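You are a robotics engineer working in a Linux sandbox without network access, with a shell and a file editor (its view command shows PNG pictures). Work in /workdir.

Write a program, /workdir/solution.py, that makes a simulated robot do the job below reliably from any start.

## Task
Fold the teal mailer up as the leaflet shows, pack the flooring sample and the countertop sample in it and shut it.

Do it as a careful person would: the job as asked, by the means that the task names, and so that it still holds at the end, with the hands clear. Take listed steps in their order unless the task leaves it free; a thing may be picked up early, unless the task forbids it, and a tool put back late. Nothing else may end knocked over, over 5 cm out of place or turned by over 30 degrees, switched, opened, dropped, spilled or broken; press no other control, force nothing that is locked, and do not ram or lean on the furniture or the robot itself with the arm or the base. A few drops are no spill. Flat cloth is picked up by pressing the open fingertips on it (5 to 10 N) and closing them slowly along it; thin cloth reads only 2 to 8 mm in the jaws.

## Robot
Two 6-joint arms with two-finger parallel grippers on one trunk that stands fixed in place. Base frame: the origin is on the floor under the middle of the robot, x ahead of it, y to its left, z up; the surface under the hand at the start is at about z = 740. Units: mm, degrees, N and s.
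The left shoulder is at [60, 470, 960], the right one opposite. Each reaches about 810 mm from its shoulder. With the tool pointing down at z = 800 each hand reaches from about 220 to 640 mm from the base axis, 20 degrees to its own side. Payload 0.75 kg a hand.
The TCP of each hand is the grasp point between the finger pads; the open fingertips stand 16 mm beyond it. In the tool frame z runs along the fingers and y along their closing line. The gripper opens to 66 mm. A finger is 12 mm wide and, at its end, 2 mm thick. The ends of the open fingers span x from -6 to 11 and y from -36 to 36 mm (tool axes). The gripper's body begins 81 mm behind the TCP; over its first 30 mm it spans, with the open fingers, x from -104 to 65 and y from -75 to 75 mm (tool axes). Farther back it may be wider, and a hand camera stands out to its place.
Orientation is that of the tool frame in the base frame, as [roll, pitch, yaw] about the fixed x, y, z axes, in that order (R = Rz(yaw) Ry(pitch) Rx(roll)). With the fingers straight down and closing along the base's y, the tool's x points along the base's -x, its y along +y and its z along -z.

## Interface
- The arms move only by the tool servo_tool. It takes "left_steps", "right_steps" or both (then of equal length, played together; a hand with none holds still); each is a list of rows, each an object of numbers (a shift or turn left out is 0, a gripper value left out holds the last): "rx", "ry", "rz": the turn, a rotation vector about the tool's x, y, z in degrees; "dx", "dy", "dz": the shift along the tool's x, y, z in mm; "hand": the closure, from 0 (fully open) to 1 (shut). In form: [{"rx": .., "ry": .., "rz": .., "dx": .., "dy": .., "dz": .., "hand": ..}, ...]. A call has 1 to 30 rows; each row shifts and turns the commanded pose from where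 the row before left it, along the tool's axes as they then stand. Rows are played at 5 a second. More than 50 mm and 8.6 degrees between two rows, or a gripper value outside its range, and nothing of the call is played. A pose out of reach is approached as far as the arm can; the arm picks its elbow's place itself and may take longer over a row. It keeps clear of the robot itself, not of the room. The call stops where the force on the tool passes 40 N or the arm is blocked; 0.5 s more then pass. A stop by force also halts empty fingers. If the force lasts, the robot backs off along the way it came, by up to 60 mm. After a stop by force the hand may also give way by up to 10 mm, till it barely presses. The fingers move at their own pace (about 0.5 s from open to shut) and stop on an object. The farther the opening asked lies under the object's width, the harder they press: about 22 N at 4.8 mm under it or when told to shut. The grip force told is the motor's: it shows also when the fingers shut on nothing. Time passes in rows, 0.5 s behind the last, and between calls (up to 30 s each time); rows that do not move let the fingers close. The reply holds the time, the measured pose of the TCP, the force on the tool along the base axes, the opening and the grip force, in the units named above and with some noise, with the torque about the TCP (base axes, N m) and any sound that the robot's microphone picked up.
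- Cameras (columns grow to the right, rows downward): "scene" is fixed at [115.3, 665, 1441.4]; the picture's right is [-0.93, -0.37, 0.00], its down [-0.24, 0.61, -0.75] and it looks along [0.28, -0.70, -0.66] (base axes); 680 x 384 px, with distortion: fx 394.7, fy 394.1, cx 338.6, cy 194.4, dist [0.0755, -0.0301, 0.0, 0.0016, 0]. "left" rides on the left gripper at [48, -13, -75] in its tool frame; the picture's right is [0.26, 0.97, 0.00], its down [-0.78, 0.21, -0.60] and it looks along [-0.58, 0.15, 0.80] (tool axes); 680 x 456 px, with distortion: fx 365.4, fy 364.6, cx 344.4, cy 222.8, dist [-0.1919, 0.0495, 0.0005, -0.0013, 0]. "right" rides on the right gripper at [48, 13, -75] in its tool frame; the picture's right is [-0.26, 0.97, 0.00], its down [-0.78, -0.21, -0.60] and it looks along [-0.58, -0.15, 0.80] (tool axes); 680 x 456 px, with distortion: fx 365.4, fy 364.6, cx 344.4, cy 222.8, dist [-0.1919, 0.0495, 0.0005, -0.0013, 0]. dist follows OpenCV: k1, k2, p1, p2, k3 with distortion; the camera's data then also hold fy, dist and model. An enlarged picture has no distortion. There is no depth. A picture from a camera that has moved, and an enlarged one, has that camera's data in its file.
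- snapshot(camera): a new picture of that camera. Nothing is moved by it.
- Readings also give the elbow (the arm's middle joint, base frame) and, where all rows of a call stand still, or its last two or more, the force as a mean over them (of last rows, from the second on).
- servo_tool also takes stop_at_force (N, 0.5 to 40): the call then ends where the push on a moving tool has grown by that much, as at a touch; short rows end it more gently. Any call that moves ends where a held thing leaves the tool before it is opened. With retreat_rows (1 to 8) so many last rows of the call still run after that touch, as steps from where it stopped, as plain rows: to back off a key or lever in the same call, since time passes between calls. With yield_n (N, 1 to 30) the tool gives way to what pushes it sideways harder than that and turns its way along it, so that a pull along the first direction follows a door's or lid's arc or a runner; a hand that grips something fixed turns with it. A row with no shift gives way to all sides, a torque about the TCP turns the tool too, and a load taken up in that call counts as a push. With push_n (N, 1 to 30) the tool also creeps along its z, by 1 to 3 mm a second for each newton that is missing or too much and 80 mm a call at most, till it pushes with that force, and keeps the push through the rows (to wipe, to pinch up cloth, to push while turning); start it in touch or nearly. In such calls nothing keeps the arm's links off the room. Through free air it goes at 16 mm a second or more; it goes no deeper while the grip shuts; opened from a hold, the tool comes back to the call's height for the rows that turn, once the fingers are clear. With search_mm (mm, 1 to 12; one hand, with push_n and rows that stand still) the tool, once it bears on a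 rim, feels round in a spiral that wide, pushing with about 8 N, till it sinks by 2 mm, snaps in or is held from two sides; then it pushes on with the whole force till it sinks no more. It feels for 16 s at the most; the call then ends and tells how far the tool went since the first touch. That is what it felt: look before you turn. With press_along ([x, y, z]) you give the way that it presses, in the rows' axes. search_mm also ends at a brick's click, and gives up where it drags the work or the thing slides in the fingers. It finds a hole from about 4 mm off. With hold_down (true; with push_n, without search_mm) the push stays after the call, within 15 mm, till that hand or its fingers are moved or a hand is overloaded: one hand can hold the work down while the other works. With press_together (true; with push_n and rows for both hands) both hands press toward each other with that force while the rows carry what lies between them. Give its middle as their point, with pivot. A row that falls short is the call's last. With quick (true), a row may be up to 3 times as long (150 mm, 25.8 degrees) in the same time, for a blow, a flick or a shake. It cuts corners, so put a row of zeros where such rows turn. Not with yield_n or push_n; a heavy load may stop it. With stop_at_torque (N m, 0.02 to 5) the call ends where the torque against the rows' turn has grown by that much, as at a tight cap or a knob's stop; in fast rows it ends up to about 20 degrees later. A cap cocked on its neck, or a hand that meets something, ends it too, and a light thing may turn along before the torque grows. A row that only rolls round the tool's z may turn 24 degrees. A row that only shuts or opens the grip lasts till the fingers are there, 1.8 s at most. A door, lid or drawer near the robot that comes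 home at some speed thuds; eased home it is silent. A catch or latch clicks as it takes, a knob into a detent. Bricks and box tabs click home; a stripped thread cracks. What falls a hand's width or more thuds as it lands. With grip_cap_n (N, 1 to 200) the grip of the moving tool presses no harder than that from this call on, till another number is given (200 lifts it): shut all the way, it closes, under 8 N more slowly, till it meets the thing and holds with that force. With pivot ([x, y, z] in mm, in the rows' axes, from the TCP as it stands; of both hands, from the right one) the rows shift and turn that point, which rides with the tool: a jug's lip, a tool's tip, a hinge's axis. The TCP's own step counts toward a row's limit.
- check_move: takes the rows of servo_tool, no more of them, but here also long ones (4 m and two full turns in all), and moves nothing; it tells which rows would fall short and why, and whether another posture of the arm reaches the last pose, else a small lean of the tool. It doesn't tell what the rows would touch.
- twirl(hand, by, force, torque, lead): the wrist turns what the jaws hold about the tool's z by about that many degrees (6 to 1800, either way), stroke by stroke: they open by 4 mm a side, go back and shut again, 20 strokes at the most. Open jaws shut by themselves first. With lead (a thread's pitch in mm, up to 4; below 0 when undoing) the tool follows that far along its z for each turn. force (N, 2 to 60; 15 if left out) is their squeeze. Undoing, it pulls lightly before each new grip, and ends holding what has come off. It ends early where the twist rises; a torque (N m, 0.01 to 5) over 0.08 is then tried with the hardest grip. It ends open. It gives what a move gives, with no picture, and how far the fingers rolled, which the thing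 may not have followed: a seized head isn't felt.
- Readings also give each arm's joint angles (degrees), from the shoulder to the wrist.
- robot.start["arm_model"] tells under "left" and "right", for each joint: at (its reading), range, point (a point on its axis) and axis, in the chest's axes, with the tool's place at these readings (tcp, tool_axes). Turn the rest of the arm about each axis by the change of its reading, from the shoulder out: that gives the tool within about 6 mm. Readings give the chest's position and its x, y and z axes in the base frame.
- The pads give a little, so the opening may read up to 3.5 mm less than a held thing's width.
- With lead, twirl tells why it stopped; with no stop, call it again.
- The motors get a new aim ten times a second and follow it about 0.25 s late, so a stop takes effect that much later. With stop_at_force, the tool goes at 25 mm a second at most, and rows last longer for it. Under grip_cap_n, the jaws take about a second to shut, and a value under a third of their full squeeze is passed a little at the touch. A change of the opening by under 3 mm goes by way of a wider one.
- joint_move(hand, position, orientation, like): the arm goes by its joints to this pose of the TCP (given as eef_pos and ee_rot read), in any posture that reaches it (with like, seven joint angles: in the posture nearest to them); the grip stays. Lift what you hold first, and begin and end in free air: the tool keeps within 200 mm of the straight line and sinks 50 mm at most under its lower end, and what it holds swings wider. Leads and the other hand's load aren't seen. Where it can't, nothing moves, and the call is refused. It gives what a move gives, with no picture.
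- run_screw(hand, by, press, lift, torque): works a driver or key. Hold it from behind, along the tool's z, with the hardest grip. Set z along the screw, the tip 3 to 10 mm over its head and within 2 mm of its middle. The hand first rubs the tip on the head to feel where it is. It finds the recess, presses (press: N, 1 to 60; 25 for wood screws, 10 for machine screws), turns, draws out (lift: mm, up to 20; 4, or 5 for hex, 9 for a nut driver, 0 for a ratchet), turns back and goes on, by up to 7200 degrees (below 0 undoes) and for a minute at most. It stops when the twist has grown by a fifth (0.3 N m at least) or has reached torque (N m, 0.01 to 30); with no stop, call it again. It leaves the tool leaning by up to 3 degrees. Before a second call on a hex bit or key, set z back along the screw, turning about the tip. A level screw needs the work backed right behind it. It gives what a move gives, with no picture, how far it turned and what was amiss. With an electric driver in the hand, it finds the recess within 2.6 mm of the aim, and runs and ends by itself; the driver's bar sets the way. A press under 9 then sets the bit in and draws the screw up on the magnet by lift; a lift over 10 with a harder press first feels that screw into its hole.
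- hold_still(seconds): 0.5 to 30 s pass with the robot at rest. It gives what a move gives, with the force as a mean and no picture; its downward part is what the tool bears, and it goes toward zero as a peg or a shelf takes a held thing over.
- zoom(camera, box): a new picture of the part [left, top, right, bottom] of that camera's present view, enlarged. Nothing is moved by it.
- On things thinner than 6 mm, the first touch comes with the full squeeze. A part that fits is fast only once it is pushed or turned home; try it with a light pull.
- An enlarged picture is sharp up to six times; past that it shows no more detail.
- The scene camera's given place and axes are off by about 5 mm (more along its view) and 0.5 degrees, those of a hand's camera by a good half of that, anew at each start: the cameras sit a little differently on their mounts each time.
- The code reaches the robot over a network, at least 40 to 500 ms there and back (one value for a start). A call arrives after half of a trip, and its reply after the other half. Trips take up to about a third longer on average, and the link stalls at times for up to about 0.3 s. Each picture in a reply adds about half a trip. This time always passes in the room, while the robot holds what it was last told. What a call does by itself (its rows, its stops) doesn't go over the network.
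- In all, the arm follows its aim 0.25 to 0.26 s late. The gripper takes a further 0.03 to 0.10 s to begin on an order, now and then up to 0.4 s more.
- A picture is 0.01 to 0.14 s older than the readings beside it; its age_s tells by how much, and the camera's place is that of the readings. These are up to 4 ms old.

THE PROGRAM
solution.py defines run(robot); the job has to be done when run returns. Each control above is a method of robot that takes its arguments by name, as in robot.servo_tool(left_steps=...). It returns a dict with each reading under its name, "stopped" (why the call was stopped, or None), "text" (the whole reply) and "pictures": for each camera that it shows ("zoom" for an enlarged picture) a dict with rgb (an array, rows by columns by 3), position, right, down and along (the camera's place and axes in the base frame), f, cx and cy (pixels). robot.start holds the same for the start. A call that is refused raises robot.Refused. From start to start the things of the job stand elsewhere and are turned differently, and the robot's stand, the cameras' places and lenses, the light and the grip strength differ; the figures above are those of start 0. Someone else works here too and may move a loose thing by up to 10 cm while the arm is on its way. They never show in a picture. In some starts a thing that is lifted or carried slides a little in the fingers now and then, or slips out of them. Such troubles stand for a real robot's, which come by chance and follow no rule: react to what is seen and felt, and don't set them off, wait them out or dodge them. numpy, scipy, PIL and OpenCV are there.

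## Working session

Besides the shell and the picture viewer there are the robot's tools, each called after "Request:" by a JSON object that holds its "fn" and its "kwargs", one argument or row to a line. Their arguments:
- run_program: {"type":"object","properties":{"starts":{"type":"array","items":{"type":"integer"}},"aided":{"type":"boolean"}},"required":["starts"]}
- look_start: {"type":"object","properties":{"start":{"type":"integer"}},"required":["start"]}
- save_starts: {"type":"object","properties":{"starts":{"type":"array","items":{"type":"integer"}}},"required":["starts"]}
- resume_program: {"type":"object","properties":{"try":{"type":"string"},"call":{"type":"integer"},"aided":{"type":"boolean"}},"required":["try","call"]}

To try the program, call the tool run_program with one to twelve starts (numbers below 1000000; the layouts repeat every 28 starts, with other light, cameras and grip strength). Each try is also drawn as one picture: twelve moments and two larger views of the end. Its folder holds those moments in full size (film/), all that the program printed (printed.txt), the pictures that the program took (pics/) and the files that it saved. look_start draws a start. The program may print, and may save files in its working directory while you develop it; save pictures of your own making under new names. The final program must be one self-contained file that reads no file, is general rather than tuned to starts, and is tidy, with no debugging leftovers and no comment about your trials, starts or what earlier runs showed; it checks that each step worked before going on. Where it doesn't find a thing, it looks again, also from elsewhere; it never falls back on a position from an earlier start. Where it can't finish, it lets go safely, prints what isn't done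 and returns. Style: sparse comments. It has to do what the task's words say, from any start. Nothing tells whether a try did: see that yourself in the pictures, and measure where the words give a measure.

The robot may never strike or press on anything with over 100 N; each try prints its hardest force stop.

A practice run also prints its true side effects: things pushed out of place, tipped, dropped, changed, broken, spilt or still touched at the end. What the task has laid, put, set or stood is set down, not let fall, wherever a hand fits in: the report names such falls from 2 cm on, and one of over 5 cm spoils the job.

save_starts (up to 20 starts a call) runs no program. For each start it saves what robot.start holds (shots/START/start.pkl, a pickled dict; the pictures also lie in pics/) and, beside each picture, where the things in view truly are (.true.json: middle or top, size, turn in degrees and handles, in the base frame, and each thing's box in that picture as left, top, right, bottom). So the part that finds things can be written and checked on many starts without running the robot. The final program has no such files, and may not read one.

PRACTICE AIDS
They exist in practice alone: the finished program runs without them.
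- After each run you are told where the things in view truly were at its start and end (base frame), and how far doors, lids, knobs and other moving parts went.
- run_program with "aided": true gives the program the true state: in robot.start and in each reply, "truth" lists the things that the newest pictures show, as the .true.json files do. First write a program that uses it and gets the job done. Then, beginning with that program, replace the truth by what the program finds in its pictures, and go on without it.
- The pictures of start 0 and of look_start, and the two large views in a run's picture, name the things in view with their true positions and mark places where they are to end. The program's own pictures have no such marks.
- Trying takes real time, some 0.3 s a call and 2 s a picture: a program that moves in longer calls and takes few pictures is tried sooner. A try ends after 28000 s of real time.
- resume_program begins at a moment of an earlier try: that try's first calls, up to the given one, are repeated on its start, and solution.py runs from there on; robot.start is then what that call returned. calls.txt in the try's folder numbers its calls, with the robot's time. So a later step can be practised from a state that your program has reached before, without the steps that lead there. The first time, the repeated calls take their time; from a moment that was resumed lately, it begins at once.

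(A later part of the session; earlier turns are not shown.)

```bash
cd /workdir; cat src/c_sight.py; cat dev/over.py
```

```text
# ---------------------------------------------------------------- keeping track of things

SCENE = 0
AHEAD = np.array([1.0, 0, 0])
# How far off a camera's mount (mm, degrees), an arm's joints (degrees) and its tool (mm) may be.
ERRORS = {SCENE: np.array([5, 5, 9, .5, .5, .5]),
          **dict.fromkeys(NAME, np.array([3, 3, 3, .35, .35, .35, 1.5, 1.5, 1.5, 3, 3, 3, 3, 5, 2]))}
# Poses that calibrate a hand: its place, the way it leans, by how much, and the side of its camera.
# Directions are (ahead, outward, up).
TOUR = (((-50, 70, 60), (0, 1), 0, (0, 1)), ((10, 60, 160), (0, 1), 15, (-1, 0)),
        ((50, 130, 60), (0, 1), 0, (-1, 0)), ((70, 80, 90), (-1, 0), 25, (-1, 0)),
        ((60, 170, 80), (.5, 1), 45, (-1, 0)), ((70, 90, 140), (.3, 1), 60, (-1, 0)),
        ((40, 90, 140), (0, 1), 20, (-1, 0)), ((0, 30, 110), (0, 1), 28, (-.2, -1)),
        ((20, 100, 130), (0, 1), 10, (1, 1)), ((150, 80, 130), (0, 1), 25, (1, 0)))


def outward(side):
    return np.array([0.0, -side, 0])


def sided(side, ahead, out, up=0):
    return ahead * AHEAD + out * outward(side) + up * UP


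def leaning(toward, degrees, camera):
    """Fingers down, the hand leaning over toward one direction, its camera on the side of another."""
    c, s = cs(degrees)
    return frame(-c * UP - s * unit(toward), np.asarray(camera, float))


def bent(state, angles):
    state = state.copy()
    for crease, angle in angles.items():
        state[MAILER.index[crease]] = angle
    return state


def anywhere(crease, expected, low, high):
    """Guesses for the angle of a crease, the expected one first."""
    return [{crease: angle} for angle in (expected, *range(low, high + 1, 10))]


class Sight:
    """The cameras' calibration and the mailer's state as last seen."""

    def __init__(self, robot):
        self.robot, self.arms = robot, Arms(robot)
        self.calibration = {camera: np.zeros(len(spread)) for camera, spread in ERRORS.items()}
        self.state = np.r_[320, -20, TABLE, 0, 0, -90, np.zeros(len(MAILER.index))]
        self.scene = self.view(SCENE)

    def angle(self, crease):
        return self.state[MAILER.index[crease]]

    def view(self, camera):
        name = NAME.get(camera, 'scene')
        return View(self.robot.snapshot(camera=name)['pictures'][name], self.arms, camera, self.calibration[camera])

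    def zoomed(self, shape, state):
        """The scene camera's view, enlarged around a thing."""
        pixels = self.scene.project(shape.edges(state, self.scene.eye)[0])[0]
        size = np.array(self.scene.clear.shape[::-1])
        low = np.clip(pixels.min(0) - 16, 0, size - 70)
        box = [int(k) for k in (*low, *np.clip(pixels.max(0) + 16, low + 60, size - 1))]
        picture = self.robot.zoom(camera='scene', box=box)['pictures']['zoom']
        return View(picture, self.arms, SCENE, self.calibration[SCENE])

    def rest(self, *sides, out=260, ahead=320):
        """Takes hands to the sides, from where their cameras see the mailer."""
        for side in sides:
            self.arms[side].tip = TIP
        self.arms.together({side: [(sided(side, ahead, out, TABLE + 170), leaning(AHEAD, 0, outward(side)), OPENING, FREE)]
                            for side in sides}, swing=7, rest=1)

    def outline(self, view):
        """The flat blank's outline in the view of a camera that is not yet calibrated."""
        state = search(MAILER, [view], self.state, grid(48, 48, 6), range(-12, 13, 3), 8)
        loose = abs(view.side)
        return track(MAILER, [view], state, np.r_[20, 20, 8 * loose, 3 * loose, 3 * loose, 8, np.zeros(len(state) - 6)])

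    def find_blank(self):
        for out, ahead in ((260, 320), (180, 420), (340, 280)):
            self.rest(LEFT, RIGHT, out=out, ahead=ahead)
            views = [self.view(camera) for camera in ERRORS]
            self.state[[0, 1, 5]] = 320, -20, -90
            self.state = search(MAILER, views, self.state, grid(156, 228, 12), range(-66, 67, 6), 12)
            if sum(fit.hits > 60 and fit.share > .7 for fit in map(self.outline, views)) > 1:
                return
        raise Failed('the mailer was not found')

    def tour(self):
        """Views of the blank from many postures of both arms, or None if it was moved meanwhile."""
        middle = np.r_[np.clip(self.state[:2], (290, -50), (340, 50)), TABLE]
        views = [self.zoomed(MAILER, self.state), self.view(LEFT), self.view(RIGHT)]
        for side in NAME:
            for place, toward, degrees, camera in TOUR:
                axes = leaning(sided(side, *toward), degrees, sided(side, *camera))
                self.arms.go(side, (middle + sided(side, *place), axes), swing=7, rest=2)
                views.append(self.view(side))
            self.rest(side)
        views.append(self.zoomed(MAILER, self.state))
        first, last = self.outline(views[0]), self.outline(views[-1])
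        return views if np.abs(first.state - last.state).max() < 5 else None

    def adjust(self, matches, scales):
        """Finds the cameras' and arms' errors, with the blank's place, that explain all the outlines seen."""
        cuts = np.cumsum([6, *map(len, ERRORS.values())])[:-1]

        def misses(x):
            place, *errors = np.split(x, cuts)
            state, errors = np.r_[place, self.state[6:]], dict(zip(ERRORS, errors))
            return np.concatenate([m.misses(MAILER, state, m.view.corrected(errors[m.view.side])) for m in matches])

        spread = np.concatenate([(30, 30, 0, 0, 0, 10), *ERRORS.values()])
        x = np.concatenate([self.state[:6], *self.calibration.values()])
        prior = x * (np.arange(len(x)) < 6)
        for scale in scales:
            x = solve(misses, x, prior, spread, scale, 1)[0]
        self.state[:6], *errors = np.split(x, cuts)
        self.calibration = dict(zip(ERRORS, errors))
        return np.median(np.abs(misses(x)))

    def calibrate(self):
        for _ in range(3):
            self.find_blank()
            views = self.tour()
            if views is None:
                continue
            self.adjust([fit.matches[0] for fit in map(self.outline, views) if fit.share > .7], (30, 10, 3, 1.5))
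            for view in (*views, self.scene):
                view.pose = view.corrected(self.calibration[view.side])
            if self.adjust([view.match(MAILER, self.state, 4) for view in views], (1, 1)) < 1.2:
                break
        else:
            raise Failed('the cameras could not be calibrated on the mailer')
        for side in NAME:
            arm, errors = self.arms[side], self.calibration[side]
            arm.offsets, arm.shift = errors[6:12], base_shift(side, errors[6:12], errors[12:])

    def fit(self, views, state, guesses):
        """Picks the best of each list of guesses at creases, then fits the mailer's outline."""
        spread = np.r_[8, 8, .7, 1.2, 1.2, 3, np.where(state[6:] == 0, .5, 4)]
        for _ in range(2 if guesses else 1):
            for options in guesses:
                states = [bent(state, option) for option in options]
                scores = np.array([sum(view.overlap(MAILER, s) for view in views) for s in states])
                scores[0] += 150
                state = states[scores.argmax()]
                spread = bent(spread, dict.fromkeys(options[0], 10))
            state[2:5] = TABLE, 0, 0
            fit = track(MAILER, views, state, spread)
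            state = fit.state
        return fit

    def look(self, *guesses):
        """Brings the mailer's state up to date; tells how far it lay from where it was thought to be."""
        for _ in range(2):
            views = [self.zoomed(MAILER, self.state), self.view(LEFT), self.view(RIGHT)]
            fit = self.fit(views, self.state.copy(), guesses)
            if fit.share < .75:
                moved = search(MAILER, views, fit.state, grid(120, 120, 8), range(-35, 36, 5), 9)
                fit = max(fit, self.fit(views, moved, guesses), key=lambda f: f.hits)
            if fit.share > .5 and fit.hits > 40:
                shift, self.state = np.linalg.norm((fit.state - self.state)[[0, 1, 5]] * (1, 1, 2)), fit.state
                return shift
        raise Failed('the mailer was lost from sight')

    def fit_sample(self, shape, views, state):
        return track(shape, views, state, np.array([8, 8, .5, 0, 0, 10]), (9, 6, 4, 3))

    def find_sample(self, shape, side):
        """Looks for a sample on the table, on its own side first; gives its state."""
        for hand in (side, -side):
            views = [self.view(SCENE)]
            for place, toward, degrees, camera in (((370, 400, 220), (0, 1), 15, (0, -1)),
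                                                   ((360, 330, 240), (1, 0), 25, (-1, 0)),
                                                   ((420, 300, 200), (0, 1), 10, (1, 1))):
                axes = leaning(sided(hand, *toward), degrees, sided(hand, *camera))
                self.arms.go(hand, (sided(hand, *place) + TABLE * UP, axes, OPENING), swing=7, rest=2)
                views.append(self.view(hand))
                state = search(shape, views, np.r_[sided(hand, 390, 290, TABLE), 0, 0, 0], grid(210, 270, 6), range(0, 180, 10), 6)
                fit = self.fit_sample(shape, views[1:], state)
                if fit.share > .75 and fit.hits > 30:
                    return fit.state
            self.rest(hand)
        raise Failed(f'the {shape.name} was not found')


# ================= development overlay =================
import pickle,time,traceback,sys,zlib,base64
np.set_printoptions(precision=1,suppress=True,linewidth=200)
LOG=[]; DRY=False; RESUME=None; FIRST=0; LAST=99
class Spy:
    """counts calls, logs the truth, hides it from the program"""
    def __init__(s,robot):
        s.r=robot; s.start=robot.start; s.Refused=robot.Refused; s.n=0; s.moved=0; s.t=robot.start.get('t',0); s.T={}; s.job=None; s.see(robot.start)
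    def see(s,r):
        s.t=r.get('t',s.t); s.T={t['name']:t for t in r.get('truth') or []}
    def where(s):
        f=sys._getframe(2); o=[]
        while f and f.f_code.co_name!='run': o.append((f.f_code.co_name,f.f_lineno)); f=f.f_back
        return o[::-1]
    def __getattr__(s,name):
        def call(**k):
            try: r=getattr(s.r,name)(**k)
            except s.Refused as e: s.n+=1; LOG.append(('refused',s.n,str(e),s.where())); raise
            s.n+=1; s.see(r); j=s.job
            if not j or DRY: return r
            if name in('snapshot','zoom'):
                p=dict(next(iter(r['pictures'].values()))); p['rgb']=cv2.imencode('.jpg',p['rgb'],[1,93])[1]
                LOG.append(('pic',s.n,k['camera'],p,{h:(a.q.copy(),a.gap) for h,a in j.arms.arm.items()},j.state.copy(),{k:v.copy() for k,v in j.calibration.items()},s.T,s.where()))
            else:
                if name=='servo_tool': s.moved=s.n
                for a in j.arms.arm.values(): a.read(r)
                LOG.append(('move',s.n,s.t,name,[h for h in NAME if NAME[h]+'_steps' in k],{h:(a.point,a.goal,a.axes,a.gap,np.array(r[a.name+'_contact_force']),a.q.copy(),a.shift.copy()) for h,a in j.arms.arm.items()},j.state.copy(),s.T,s.where(),r.get('stopped'),r.get('heard'),r['text'] if r.get('stopped') or 'reach' in r['text'] else ''))
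            return r
        return call
def dump(j):
    sc=dict(vars(j.scene),maps=None,clear=np.zeros(j.scene.clear.shape,bool))
    return base64.b85encode(zlib.compress(pickle.dumps(({k:v for k,v in vars(j).items() if k not in('robot','arms','scene')},{h:dict(vars(a),command=tuple(a.command)) for h,a in j.arms.arm.items()},sc))))
def restore(spy):
    spy.n,blob=RESUME; V,A,sc=pickle.loads(zlib.decompress(base64.b85decode(blob))); j=Job.__new__(Job); vars(j).update(V); j.robot=spy; j.arms=Arms(spy); j.scene=View.__new__(View); vars(j.scene).update(sc)
    for h,a in j.arms.arm.items(): vars(a).update(A[h]); a.command=Row(*a.command); DRY or a.read(spy.start)
    return j
_fit=Sight.fit; _sample=Sight.fit_sample; _init=Failed.__init__
def fit(s,*a):
    f=_fit(s,*a); LOG.append(('fit',s.robot.n,f.state.copy(),f.spread,f.hits,f.share,[(len(m.index),m.tried) for m in f.matches])); return f
def fit_sample(s,shape,*a):
    f=_sample(s,shape,*a); LOG.append(('sample',s.robot.n,shape.name,f.state.copy(),f.hits,f.share)); return f
def init(s,why): _init(s,why); LOG.append(('failed',SPY[0].n,why)); DRY and DRY.failed(why)
Sight.fit=fit; Sight.fit_sample=fit_sample; Failed.__init__=init; SPY=[]
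def run(robot):
    t0=time.time(); spy=robot if isinstance(robot,Spy) else Spy(robot); SPY.append(spy); name=''
    try:
        j=spy.job=restore(spy) if RESUME else Job(spy)
        for k,(name,step) in list(enumerate(j.steps()))[FIRST:LAST+1]:
            LOG.append(('step',spy.n,k,name,spy.moved,dump(j))); step()
            if DRY: DRY.report(name)
        LOG.append(('step',spy.n,k+1,'end',spy.moved,dump(j)))
    except Failed as e:
        print('FAILED',name,e)
        if DRY: raise
    except Exception as e:
        print('CRASH',repr(e),[(f.name,f.lineno) for f in traceback.extract_tb(e.__traceback__)][1:])
        if DRY: raise
    finally:
        print('real',round(time.time()-t0),'t',round(spy.t))
        if not DRY: pickle.dump(LOG,open('log.pkl','wb'))
```

```bash
cd /workdir; sed -n 1,340p src/d_job.py
```

```text
# ---------------------------------------------------------------- the job

HALF_DEPTH, WALL, LID = 56.6, 65.2, 109.2
# Where the mailer is put (x, y, yaw) so that the hands can get at a part of it.
FOR_BACK, FOR_EARS, FOR_FRONT, FOR_LID = (305, 0, -90), (316, 0, -90), (333, 15, -56), (340, 0, -90)
FOR_SIDE = {RIGHT: (308, 25, -75), LEFT: (305, -15, -105)}
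# The blank sweeps the table this far to either side.
WORK_WIDTH = 275
# Nearer to the robot's plate than this, a hand on the table has to lean away from it.
NEAR = PLATE_EDGE + 90


def crease_force(length, angle, radius):
    """About what it takes to bend a crease of that length, at that distance from it."""
    return .074 * length * (min(angle, 12) + .38 * max(0, angle - 12)) / radius


class Flap:
    """A flap that lies on the table, and the open hand that works on it with one finger."""

    def __init__(self, job, crease, lean, camera):
        if crease == 'front':
            self.side, hinge, out, toward, self.length, self.width = RIGHT, (55, -HALF_DEPTH), -job.v, job.u, 65, 180
        else:
            self.side = crease[1]
            u, v, self.length, self.width = {'back ear': (90, 82, 50.2, 60), 'inner': (165, 0, 61, 107)}[crease[0]]
            hinge, out, toward = (self.side * u, v), self.side * job.u, -job.v
        self.hinge, self.out = job.at(*hinge, 0), out
        self.level = leaning(toward, lean, camera * toward)
        corner = TIP[0] + 5 * camera * np.sign(lean)
        self.outer_tip = np.array([corner, np.sign(self.level[:, 1] @ out) * OPENING / 2, TIP[2]])

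    def at(self, out, z):
        return self.hinge + out * self.out + z * UP

    def axes(self, tilt):
        return rot(np.cross(UP, self.out), tilt) @ self.level


class Job(Sight):

    def __init__(self, robot):
        super().__init__(robot)
        self.samples = {}

    # ------------------------------------------------------------ the mailer's frame

    @property
    def u(self):
        return np.array([*cs(self.state[5]), 0])

    @property
    def v(self):
        return np.cross(UP, self.u)

    def at(self, u, v, z):
        return np.r_[self.state[:2], TABLE + z] + u * self.u + v * self.v

    def across(self, side, lean, tilt=0):
        """A hand that closes along v and leans to its side."""
        return rot(self.u, tilt) @ leaning(side * self.u, lean, -side * self.u)

    def along(self, lean, tilt=0):
        """A hand that closes along u and leans toward the front."""
        return rot(self.v, tilt) @ leaning(-self.v, lean, -self.v)

    def lies_at(self, place, within):
        return np.linalg.norm((self.state[[0, 1, 5]] - place) * (1, 1, 2)) < within

    def way_to(self, place, point):
        """The points that one on the mailer passes, and the turns so far, as the mailer slides to a place."""
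        shift, spin = np.r_[place[:2] - self.state[:2], 0], place[2] - self.state[5]
        middle, count = self.at(0, 0, 0), int(2 + abs(spin) / 8)
        return [(middle + shift * t + rot(UP, spin * t) @ (point - middle), rot(UP, spin * t))
                for t in np.arange(1, count + 1) / count]

    # ------------------------------------------------------------ trying and checking

    def until(self, what, action, done, tries=4):
        for _ in range(tries):
            try:
                action()
            except Failed:
                self.withdraw(LEFT, RIGHT)
            if done():
                return
        raise Failed(f'could not {what}')

    def withdraw(self, *sides):
        for side in sides:
            arm = self.arms[side]
            with suppress(Failed):
                if arm.point[2] < TABLE + 150:
                    self.arms.release(side, min(OPENING, arm.gap + 25), 50)
                    self.arms.lift(side, height=max(130, arm.goal[2] - TABLE))
        self.rest(*sides)

    def still_there(self):
        """A last look before a hand closes in."""
        if self.look() > 25:
            raise Failed('the mailer was moved')

    def stands(self, crease, low, high):
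        """Looks whether a crease's angle is in the range."""
        self.look(anywhere(crease, (low + high) / 2, 0, 110))
        return low <= self.angle(crease) <= high

    # ------------------------------------------------------------ moving and holding the mailer

    def press_on(self, spots, force, lean):
        """Puts shut fingers on the blank."""
        for side in spots:
            self.arms[side].tip = TIP
        axes = {side: leaning(sided(side, 2 * (self.at(*spot, 0)[0] < NEAR), 1), lean, -AHEAD) for side, spot in spots.items()}
        self.arms.together({side: [(self.at(*spot, 90), axes[side], 0, FREE)] for side, spot in spots.items()}, swing=7, rest=1)
        self.still_there()
        self.arms.together({side: [(self.at(*spot, 8),)] for side, spot in spots.items()})
        self.arms.land(spots, force)

    def drag(self, place):
        """Slides the blank on the table with a finger on each side flap."""
        def awkward(side, spot):
            points = [self.at(*spot, 0), self.way_to(place, self.at(*spot, 0))[-1][0]]
            reach = max(np.linalg.norm((p + 55 * outward(side) - shoulder(side))[:2]) for p in points)
            return max(0, reach - 510) / 30 + max(0, 290 - min(p[0] for p in points)) / 20 + abs(spot[0]) / 300

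        def slide():
            spots = {side: min(((side * u, v) for u in (125, 195) for v in (40, 0, -35)), key=lambda s: awkward(side, s))
                     for side in NAME}
            self.press_on(spots, 10, 15)
            self.arms.together({side: [(p, None, None, -15 * UP) for p, _ in self.way_to(place, self.arms[side].point)]
                                for side in NAME}, step=10)
            self.state[[0, 1, 5]] = place
            self.arms.lift(LEFT, RIGHT)
            self.rest(LEFT, RIGHT)

        def arrived():
            self.look()
            return self.lies_at(place, 11)

        if not self.lies_at(place, 14):
            self.until('slide the mailer', slide, arrived, 5)

    def pinch(self, side, force):
        """Shuts the fingers on a wall and holds the mailer down by it."""
        self.arms.grip(side)
        self.arms.press(side, force)

    def hold_front(self, side, u, lean=28):
        self.arms[side].tip = TIP
        axes = self.across(side, lean)
        spot = lambda: self.at(side * u, -HALF_DEPTH - 1, 46)
        self.arms.go(side, (spot() + 60 * UP - 30 * axes[:, 2], axes, 42, FREE), swing=7, rest=1)
        self.still_there()
        axes = self.across(side, lean)
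        self.arms.go(side, (spot() - 35 * axes[:, 2], axes), (spot(),))
        self.arms.settle(side, 1)
        self.pinch(side, 16)

    def hold_side(self, side):
        self.arms[side].tip = TIP
        spot = self.at(side * 90, 5, 28)
        self.arms.go(side, (spot + 62 * UP, self.along(8, side * 4), 26, FREE), (spot,), step=15)
        self.arms.settle(side, 2)
        self.pinch(side, 10)

    def carry(self, side, place):
        """Slides the mailer with the hand that holds it."""
        arm = self.arms[side]
        self.arms.go(side, *[(p + UP, spin @ arm.axes, None, FREE) for p, spin in self.way_to(place, arm.goal)], step=8, swing=3)
        self.arms.settle(side)
        self.state[[0, 1, 5]] = place
        self.arms.go(side, (arm.stay() - UP, None, 0, -16 * UP))
        self.arms.calm(side)

    # ------------------------------------------------------------ flaps that lie flat

    def pry(self, crease, lean, camera, cap, top=30, rate=2.5):
        """Clamps a flap between one finger at its edge and one behind its crease, and rocks it up."""
        flap = Flap(self, crease, lean, camera)
        side, arms = flap.side, self.arms
        arm = arms[side]
        arm.tip = outer = flap.outer_tip
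        inner = outer * (1, -1, 1)
        arms.go(side, (flap.at(flap.length + 9, 70), flap.axes(6), OPENING, FREE), swing=7, rest=1)
        self.still_there()
        flap = Flap(self, crease, lean, camera)
        arms.go(side, (flap.at(flap.length + 9, 5), flap.axes(6)))
        arms.land([side], 12)
        arm.shift = arm.shift - (arm.point[2] - TABLE) * UP
        edge = arm.point

        # The inner finger's height on the card tells how the hand is really tilted.
        arm.tip, pivot = inner, edge + flap.axes(2.6) @ (inner - outer)
        arms.go(side, (pivot, flap.axes(2.6), None, -12 * UP), (pivot, flap.axes(-1.5)))
        skew = np.degrees((arm.point[2] - TABLE - 2.6) / 67)

        arm.tip = outer
        arms.go(side, (edge, flap.axes(6 + skew), None, -6 * UP), (edge - 18 * flap.out, None, None, -6 * UP - 3 * flap.out), step=5)
        edge = arm.stay()
        self.state[:2] += flap.out[:2] * ((edge - flap.at(flap.length, 0)) @ flap.out)
        arm.tip, pivot = inner, edge + flap.axes(2.6 + skew) @ (inner - outer)
        load = -20.5 * UP - 3.5 * flap.out
        arms.go(side, (pivot, flap.axes(2.6 + skew), None, -12 * UP), (pivot, flap.axes(2 + skew), None, -20.5 * UP))
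        arms.go(side, *[(pivot - k * flap.out, None, OPENING - 2 * k, load) for k in range(4)], (pivot - 3 * flap.out, None, 0),
                rest=2, grip_cap_n=cap)
        arm.tip = inner * (1, (arm.gap + 2) / OPENING, 1)
        pivot = arm.stay()
        arms.go(side, (pivot, flap.axes(-10), None, load), swing=2.5)
        arms.go(side, (pivot, flap.axes(-top), None, load), swing=rate, rest=10)
        arms.go(side, (pivot, None, OPENING, -3 * UP), (pivot, None, None, FREE), (pivot + 15 * UP,), (pivot + 80 * UP, flap.axes(0)))
        arms.grip(side, OPENING, 0)
        self.state = bent(self.state, {crease: .3 * top})

    def fold(self, crease, lean, camera, tilt, end, step, dwell):
        """Gets a finger under a pried flap and folds it far over, as the card springs back."""
        flap = Flap(self, crease, lean, camera)
        side, length, out, axes = flap.side, flap.length, flap.out, flap.axes(tilt)
        self.arms[side].tip = flap.outer_tip
        radius = length - 12
        force = lambda t: crease_force(flap.width, t, radius)
        arc = lambda t, r=radius: flap.at(r * cs(t)[0], 2 + r * cs(t)[1])
        push = lambda t: force(t) * (UP * cs(t)[0] - out * cs(t)[1])
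        rising = [(flap.at(length * cs(t)[0] - 2 - cs(tilt)[1] * min(12, t), max(0, length * cs(t)[1] - 12 * cs(tilt)[0])),
                   None, None, -out * max(7, force(t)) - 2 * UP * (t < 10)) for t in range(4, 76 - tilt, 7)]
        self.arms.go(side, (flap.at(length + 7, 80), axes, OPENING, FREE), (flap.at(length + 7, 2),),
                     (flap.at(length + 6, 0), None, None, -2 * UP), (flap.at(length - 1, 0), None, None, -2 * UP - 3 * out))
        self.arms.go(side, *rising, *[(arc(t), None, None, push(t)) for t in np.linspace(85 - tilt, end, 10)], step=step)
        self.arms.wait(dwell)
        self.arms.go(side, *[(arc(t), None, None, push(t) * max(0, t - 110) / 70) for t in range(end - 16, 79, -15)],
                     (arc(75, length + 8), None, None, FREE), (arc(80, length + 45),), step=20)

    def fold_back_ear(self, side):
        ear = 'back ear', side

        def action():
            self.drag(FOR_BACK)
            if self.angle(ear) < 20:
                self.pry(ear, 15, 1, 8)
            self.press_on({-side: (-side * 50, 10)}, 20, 30)
            self.arms.calm(-side)
            self.fold(ear, 0, 1, 8, 176, 10, 6)
            self.arms.lift(-side)
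            self.rest(LEFT, RIGHT)

        self.until(f'fold the {NAME[side]} back ear', action, lambda: self.stands(ear, 85, 115))

    def fold_front(self):
        ends = iter((152, 156, 158, 160, 160))

        def action():
            self.drag(FOR_FRONT)
            if self.angle('front') < 20:
                self.pry('front', 0, -1, 12, 21, .6)
            self.press_on({LEFT: (-40, 18)}, 23, 35)
            self.arms.calm(LEFT)
            self.fold('front', 5, -1, 12, next(ends), 2.5, 10)
            self.arms.lift(LEFT)
            self.rest(LEFT, RIGHT)

        self.until('fold the front wall', action, lambda: self.stands('front', 82, 100), 5)

    def sweep_front_ear(self, side):
        """Sweeps the ear round to the wall's inside and pinches its crease."""
        self.arms[side].tip = TIP
        axes, radius = self.across(side, 15, 2), 35

        def at(t, gap=None, up=0):
            u, v = radius * np.array(cs(t))
            gap = max(0, v + 10) if gap is None else gap
            return (self.at(side * (90 + u), v - 59 - gap / 2, 31 + up), rot(self.u, np.interp(t, (-10, 50), (-17, 0))) @ axes, gap)

        def push(t):
            return crease_force(60, max(0, t), radius) * (self.v * cs(t)[0] - side * self.u * cs(t)[1]) * (t < 125)

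        self.arms.go(side, (*at(-42, 0, 70), FREE), at(-42), swing=7)
        self.arms.go(side, *[(*at(t), push(t)) for t in (*range(-25, 106, 13), 120, 130, 140)], step=12)
        self.arms.go(side, at(150, 20), at(162, 10), (at(180, 0)[0] + 1.5 * self.v, axes, 0), rest=25)
        self.arms.go(side, at(160, 18), *map(at, (140, 120, 100, 85)), at(85, None, 70), step=15)

    def fold_front_ear(self, side):
        ear = 'front ear', side

        def action():
            self.drag(FOR_EARS)
            self.hold_front(-side, 42)
            self.sweep_front_ear(side)
            self.arms.release(-side, 40)
            self.rest(LEFT, RIGHT)

        self.until(f'fold the {NAME[side]} front ear', action, lambda: self.stands(ear, 85, 115))

    def pry_side(self, side):
        inner = 'inner', side

        def action():
            self.drag(FOR_EARS)
            self.pry(inner, 0, 1, 9)
            self.rest(side)

        self.until(f'lift the {NAME[side]} side flap', action, lambda: self.stands(inner, 4, 25))

    # ------------------------------------------------------------ back and side walls

    def haul_back_wall(self):
        """Pinches the left back ear and swings the wall up by it till the ear meets the floor; keeps hold."""
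        arm, start = self.arms[LEFT], max(0, self.angle('back'))
        arm.tip = TIP
        ear = lambda t: self.at(-87, HALF_DEPTH + 42 * cs(t)[0] - 33 * cs(t)[1], 1.5 + 42 * cs(t)[1] + 33 * cs(t)[0])
        axes = lambda t: self.along(min(t, 88) - 46)
        self.arms.go(LEFT, (ear(start) + 70 * UP, axes(max(35, start)), 30, FREE), (ear(start) + 25 * UP,), (ear(start), axes(start)))
        self.arms.settle(LEFT)
        self.arms.grip(LEFT)
        off = arm.point - ear(start)
        self.arms.go(LEFT, *[(ear(t) + off, axes(t), 0, -UP * np.interp(t, (40, 80), (2, 10))) for t in np.linspace(start, 95, 13)[1:]],
                     step=2.5, swing=2)
        self.arms.calm(LEFT)

    def raise_back_wall(self):
        self.until('take hold of the front wall', lambda: self.hold_front(RIGHT, 40), lambda: self.arms[RIGHT].opening == 0)
        self.carry(RIGHT, FOR_SIDE[RIGHT])
        self.look()
        for _ in range(3):
            self.haul_back_wall()
            if self.stands('back', 84, 100):
                self.arms.release(RIGHT, 40, 90)
                return self.arms.press(LEFT, 19)
            self.arms.release(LEFT)
            self.stands('back', 20, 60)
        raise Failed('could not raise the back wall')

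    def ease_back_wall(self, degrees):
        """Lets the held wall lean out a little, as the side wall's rim must pass inside it."""
        arm, hinge, spin = self.arms[LEFT], self.at(0, HALF_DEPTH, 1.5), rot(self.u, -degrees)
        self.arms.go(LEFT, (hinge + spin @ (arm.stay() - hinge), spin @ arm.axes, None, -7 * UP), step=1.5)
        self.arms.settle(LEFT)
        self.arms.calm(LEFT)
        self.state[MAILER.index['back']] -= degrees
```

```bash
cd /workdir; sed -n 341,660p src/d_job.py
```

```text
    def lean_lid_back(self):
        """Bends the lid back, so that its wings are out of the side flaps' way."""
        self.arms[RIGHT].tip = TIP
        at = lambda t, u, r, off=0: self.at(u, HALF_DEPTH - r * cs(t)[1] - off * cs(t)[0], 66.7 + r * cs(t)[0] - off * cs(t)[1])
        for _ in range(3):
            self.arms.go(RIGHT, (at(15, 65, 145), self.along(22, 30), 0, FREE), (at(8, -5, 145),), swing=7)
            self.arms.go(RIGHT, *[(at(t, -5, 150, 6),) for t in np.linspace(0, -60, 8)], step=7, rest=20)
            self.arms.go(RIGHT, *[(at(t, -5, 145, 6),) for t in np.linspace(-60, -15, 4)], (at(0, 95, 150),), step=15)
            self.rest(RIGHT)
            self.look(anywhere('lid', -32, -60, 10))
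            if self.angle('lid') < -20:
                return
        raise Failed('could not bend the lid back')

    def beside(self, side, finger, lean, u, z, tilt, gap, inward=0, down=0):
        """A waypoint that has the outer (1) or the inner (-1) fingertip at (u, z) beside or in the mailer."""
        c, s = finger * gap / 2 * np.array(cs(tilt))
        return self.at(side * (u - c), -8, z + s), self.along(lean, side * tilt), gap, -inward * side * self.u - down * UP

    def lift_side(self, side):
        """Gets a finger under the side flap and creases the outer wall upright."""
        self.arms[side].tip = TIP
        at = lambda u, z, tilt, inward=0: self.beside(side, 1, 0, u, z, tilt, OPENING, inward)

        def arc(t):
            radius = np.interp(t, (0, 45), (122, 106))
            return at(95 + radius * cs(t)[0], 4 + radius * cs(t)[1], 45, 2 * cs(t)[1])

        self.arms.go(side, at(240, 110, 30), at(240, 25, 45), at(238, 5, 45), swing=7)
        self.arms.go(side, *map(arc, (0, 8, 16, 24, 32, 42, 52, 62, 72, 82, 92)), step=6)
        self.arms.wait(4)
        self.arms.go(side, arc(70), arc(50), at(200, 75, 45), at(235, 90, 40), step=12)

    def roll_side(self, side):
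        """Rolls the inner wall over the ears and down, and works its tabs into their slots."""
        arms, arm = self.arms, self.arms[side]
        arm.tip = TIP
        at = lambda *way: self.beside(side, -1, 8, *way)
        arms.go(side, at(215, 110, 35, 20), at(205, 66, 35, 20))
        arms.go(side, at(175, 68, 35, 20), at(150, 84, 35, 25), at(122, 97, 30, 33), at(96, 101, 24, 42, 2), step=6)
        arms.go(side, at(80, 99, 22, 42, 2, 1), at(70, 90, 22, 34, 2, 2), at(67, 78, 20, 30, 2, 2), at(66, 66, 20, 29, 2, 3),
                at(66, 54, 16, 28, 2, 3), at(66, 46, 12, 28, 2, 3), step=4)
        # The rim's crease has to take a set, or it holds the tabs up.
        arms.wait(18)
        gaps = (*range(29, 13, -1), *np.arange(13, 5.9, -.5))
        arms.go(side, at(64, 26, 0, 30, 2, 2), *[at(94 - g, np.interp(g, (6, 14, 30), (16, 20, 24)), 0, g) for g in gaps], step=3, rest=2)
        wall = np.r_[arm.point[:2], arm.goal[2]]
        arms.go(side, *[(wall - .4 * k * UP, None, 6 + .3 * k) for k in range(20)])
        rim = np.r_[wall[:2], TABLE + 69] - 2.5 * side * self.u
        arms.go(side, (wall, None, 20), (rim + 12 * UP,), (rim + 12 * UP, None, 0), (rim + 3 * UP,), step=12)
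        arms.settle(side, 2)
        arms.go(side, *[(rim - 2 * UP, None, None, -force * UP) for force in (4, 12, 20, 25)], rest=4)
        arms.go(side, (rim, None, None, FREE), (rim + 30 * UP,))

    def look_at_side(self, side, *expected):
        chain = [(name, side) for name in ('outer', 'rim', 'inner')]
        shapes = [expected, (0, 0, 0), (0, 0, 10), (86, 94, 86)] + [(a, b, b) for a in (30, 50, 70) for b in (5, 30, 55)]
        self.look([dict(zip(chain, angles)) for angles in shapes])
        return [self.angle(crease) for crease in chain]

    def fold_side(self, side):
        """The other hand holds the mailer throughout."""
        for _ in range(5):
            try:
                if self.angle(('outer', side)) < 20:
                    self.lift_side(side)
                    if self.look_at_side(side, 48, 0, 12)[0] < 20:
                        self.pry(('inner', side), 0, 1, 9)
                        continue
                self.arms.heard = ''
                self.roll_side(side)
            except Failed:
                self.withdraw(side)
            self.rest(side)
            outer, rim, inner = self.look_at_side(side, 86, 94, 86)
            if 'click' in self.arms.heard and outer > 75 and rim + inner > 150:
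                self.state = bent(self.state, {('front ear', side): 90, ('back ear', side): 90})
                return
        raise Failed(f'could not lock the {NAME[side]} side wall')

    def fold_right_side(self):
        self.ease_back_wall(4)
        self.fold_side(RIGHT)

    def fold_left_side(self):
        self.hold_side(RIGHT)
        self.arms.release(LEFT, 26, 90)
        self.rest(LEFT, out=300)
        self.carry(RIGHT, FOR_SIDE[LEFT])
        self.look()
        self.fold_side(LEFT)
        self.carry(RIGHT, FOR_LID)
        self.arms.release(RIGHT, 26, 90)
        self.rest(RIGHT)
        self.look()

    # ------------------------------------------------------------ samples

    def grasp(self, shape, state):
        """Takes a sample from the table across its width; gives the hand."""
        side = RIGHT if state[1] < 0 else LEFT
        arm = self.arms[side]
        arm.tip = TIP
        spot = lambda: np.r_[state[:2], TABLE + 8]
        ways = [frame(-UP, np.array([*cs(state[5] + half), 0])) for half in (0, 180)]
        axes = min(ways, key=lambda a: abs(arm.joints(spot(), a, np.array([40, 30, 70, 0, 60, 0.0]))[5] - 20))
        if state[0] < NEAR:
            length, width = axes[:, 0], axes[:, 1]
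            axes = turn(np.cross(UP, 30 * length[0] * length + 10 * width[0] * width)) @ axes
        self.arms.go(side, (spot() - 100 * axes[:, 2] + 40 * axes[:, 0], axes, OPENING, FREE), swing=7, rest=2)
        fit = self.fit_sample(shape, [self.view(side)], state)
        if fit.share < .6 or fit.hits < 15:
            raise Failed(f'the {shape.name} was moved')
        axes, state = rot(UP, fit.state[5] - state[5]) @ axes, fit.state
        self.arms.go(side, (spot() + 60 * UP, axes), (spot() + 25 * UP,))
        self.arms.settle(side, 2)
        self.arms.go(side, (spot(),), step=8)
        self.arms.grip(side)
        self.holds(side, shape)
        return side

    def holds(self, side, shape):
        if abs(self.arms[side].gap + 1 - shape.width) > 4:
            raise Failed(f'the {shape.name} is not in the fingers')

    def set_down(self, side, shape, spot):
        """Lowers the held sample till it rests, with its underside at about that spot, and lets go."""
        self.arms.settle(side, 2)
        self.arms.go(side, (spot + 14 * UP,), step=8)
        self.holds(side, shape)
        self.arms.land([side], 2)
        self.arms.release(side, shape.width + 7, 100)

    def park(self, side, shape):
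        """Lays the held sample lengthwise beside the working area."""
        arm, blank_edges = self.arms[side], MAILER.edges(self.state, UP)[0]
        spots = [sided(side, x, WORK_WIDTH + shape.width / 2 + 5, TABLE) for x in range(300, 500, 10)]
        crowded = lambda p: (np.abs(blank_edges - p)[:, :2] < (shape.length / 2 + 10, shape.width / 2 + 15)).all(1).any()
        spot = min(spots, key=lambda p: abs(p[0] - arm.goal[0]) + 1000 * crowded(p))
        heading = np.degrees(np.arctan2(arm.axes[1, 0], arm.axes[0, 0]))
        self.arms.go(side, (arm.goal + 20 * UP,), (spot + 28 * UP, rot(UP, -wrap(heading, 180)) @ arm.axes), step=15)
        self.set_down(side, shape, spot)
        self.samples[shape.name] = np.r_[spot, 0, 0, 0]

    def lay_in(self, side, shape, height):
        self.arms.go(side, (self.arms[side].goal + 25 * UP,), step=15)
        self.arms.go(side, (self.at(side * 200, -10, 33), self.across(side, 0)), step=25)
        self.holds(side, shape)
        self.look()
        self.arms.go(side, (self.at(side * 180, 0, 93), self.across(side, 0)), (self.at(0, 3, 93),), step=20)
        self.set_down(side, shape, self.at(0, 3, height))

    def locate(self, shape, home):
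        state = self.samples.pop(shape.name, None)
        return self.find_sample(shape, home) if state is None else state

    def make_room(self):
        """Moves aside the samples that lie where the blank will be swung."""
        for home, shape in SAMPLES.items():
            for _ in range(5):
                state = self.locate(shape, home)
                if np.abs(shape.edges(state, UP)[0][:, 1]).min() > WORK_WIDTH:
                    self.samples[shape.name] = state
                    break
                try:
                    self.park(self.grasp(shape, state), shape)
                except Failed:
                    self.withdraw(LEFT, RIGHT)
            else:
                raise Failed(f'could not move the {shape.name} aside')
            self.rest(LEFT, RIGHT)
        self.look()

    def pack(self):
        height = 3
        for home, shape in SAMPLES.items():
            for _ in range(6):
                state = self.locate(shape, home)
                try:
                    side = self.grasp(shape, state)
                    if state[0] >= NEAR:
                        self.lay_in(side, shape, height)
                        break
                    self.park(side, shape)
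                except Failed:
                    self.withdraw(LEFT, RIGHT)
            else:
                raise Failed(f'could not pack the {shape.name}')
            self.rest(LEFT, RIGHT)
            height += shape.height

    # ------------------------------------------------------------ lid

    def lid_axes(self, angle):
        """The way out along the lid and its inner normal, at an angle from upright toward shut."""
        c, s = cs(angle)
        return c * UP - s * self.v, -c * self.v - s * UP

    def on_lid(self, angle, u, out, inward=0):
        along, normal = self.lid_axes(angle)
        return self.at(u, HALF_DEPTH + WALL * cs(self.angle('back'))[0], 66.5) + out * along + inward * normal

    def bend_tuck(self):
        """Pinches the tuck flap from the side and rolls it over."""
        self.arms[RIGHT].tip = TIP
        c, s = cs(72)

        def at(angle, bend, back=0):
            along = self.lid_axes(angle + bend)[0]
            axes = frame(-c * along - s * self.u, along)
            return self.on_lid(angle, 52, LID) + 36 * along - back * axes[:, 2], axes

        lid = lambda: self.angle('back') + self.angle('lid') - 90
        self.arms.go(RIGHT, (*at(lid(), self.angle('tuck'), 75), OPENING, FREE), swing=7, rest=1)
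        self.still_there()
        self.arms.go(RIGHT, at(lid(), self.angle('tuck')))
        self.arms.grip(RIGHT)
        self.arms.go(RIGHT, *map(at, np.linspace(lid(), -5, 9), np.linspace(self.angle('tuck'), 112, 9)), step=6, swing=4)
        self.arms.wait(6)
        self.arms.go(RIGHT, at(-5, 95), at(-5, 80), at(-5, 68), (*at(-5, 68), 40), at(-5, 68), at(-5, 68, 75), step=15)
        self.state = bent(self.state, {'lid': -8})
        self.rest(RIGHT)

    def fold_tuck(self):
        def done():
            self.look(anywhere('lid', -8, -50, 20), anywhere('tuck', 62, 0, 90))
            return self.angle('tuck') > 48

        self.until('fold the tuck flap', self.bend_tuck, done)

    def sweep_wing(self, side):
        """Sweeps a wing round to the lid's inside and pinches its crease."""
        self.arms[side].tip = TIP
        along, (c, s) = self.lid_axes(-5)[0], cs(60)
        axes = frame(-c * along - s * side * self.u, along)

        def at(t, gap=OPENING, radius=42, back=0):
            u, inward = radius * np.array(cs(t))
            return self.on_lid(-5, side * (81.8 + u), 56, inward + 2 - gap / 2) - back * axes[:, 2], axes, gap

        self.arms.go(side, (*at(-45, back=70), FREE), at(-45), swing=7)
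        self.arms.go(side, *map(at, (-25, -5, 15, 30, 45, 60, 75, 90)), *[at(t, 42 * cs(t)[1] + 12) for t in (105, 120, 135)], step=10)
        self.arms.go(side, at(150, 24, 38), at(165, 12, 35), at(180, 0, 33), rest=25)
        self.arms.go(side, at(160, 22, 36), at(140, 42), at(120, 55), at(100, 62), at(85, back=70), step=15)

    def fold_wing(self, side):
        def action():
            self.hold_front(-side, 10, 20)
            self.sweep_wing(side)
            self.arms.release(-side)
            self.rest(LEFT, RIGHT)

        self.until(f'fold the {NAME[side]} wing', action, lambda: self.stands(('wing', side), 85, 115))

    def push_lid_shut(self):
        """One open hand: its far finger brings the lid down, its near one steers the tuck flap in."""
        self.arms[RIGHT].tip = TIP
        hinge = HALF_DEPTH + WALL * cs(self.angle('back'))[0]

        def at(v, z, lean=8, tilt=0):
            c, s = OPENING / 2 * np.array(cs(tilt))
            return self.at(0, v + c, z + s), self.across(LEFT, -lean, tilt), OPENING

        arc = lambda t, r=125: at(hinge - r * cs(t)[1], 66.5 + r * cs(t)[0], np.interp(t, (0, 50), (25, 8)))
        self.rest(LEFT, out=300)
        self.arms.go(RIGHT, (*at(20, 230, 30), FREE), at(70, 222, 30), arc(-10, 140), arc(-10, 130))
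        self.arms.settle(RIGHT)
        self.arms.go(RIGHT, *map(arc, (0, 10, 20, 30, 40, 50, 55)), step=5)
        self.arms.settle(RIGHT)
        self.arms.go(RIGHT, *[(*at(v, z), -2 * UP) for v, z in ((-41, 120), (-41, 105), (-39, 92), (-38, 84), (-41, 78), (-50, 73))],
                     (*at(-50, 78, 8, -10), -10 * UP), step=2.5)
        self.arms.wait(8)
        self.arms.lift(RIGHT, height=140)
        self.rest(LEFT, RIGHT)

    def shut(self):
        def done():
            self.state = bent(self.state, {'tuck': 82})
            self.look(anywhere('lid', 97, -20, 90))
            return self.angle('back') + self.angle('lid') > 174

        self.until('shut the lid', self.push_lid_shut, done, 2)

    def steps(self):
        return [('finding the mailer', self.calibrate),
                ('making room', self.make_room),
                ('right back ear', lambda: self.fold_back_ear(RIGHT)),
                ('left back ear', lambda: self.fold_back_ear(LEFT)),
                ('front wall', self.fold_front),
                ('right front ear', lambda: self.fold_front_ear(RIGHT)),
                ('left front ear', lambda: self.fold_front_ear(LEFT)),
                ('prying the right side flap', lambda: self.pry_side(RIGHT)),
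                ('prying the left side flap', lambda: self.pry_side(LEFT)),
                ('back wall', self.raise_back_wall),
                ('leaning the lid back', self.lean_lid_back),
                ('right side wall', self.fold_right_side),
                ('left side wall', self.fold_left_side),
                ('packing the samples', self.pack),
                ('tuck flap', self.fold_tuck),
                ('right wing', lambda: self.fold_wing(RIGHT)),
                ('left wing', lambda: self.fold_wing(LEFT)),
                ('shutting the lid', self.shut)]


def run(robot):
    job = Job(robot)
    steps = job.steps()
    for number, (_, step) in enumerate(steps):
        try:
            step()
        except Failed as why:
            with suppress(Failed):
                job.withdraw(LEFT, RIGHT)
            print(f'Stopped: {why}. Not done:', ', '.join(name for name, _ in steps[number:]))
            return
    print('The mailer is folded, packed and shut.')
```

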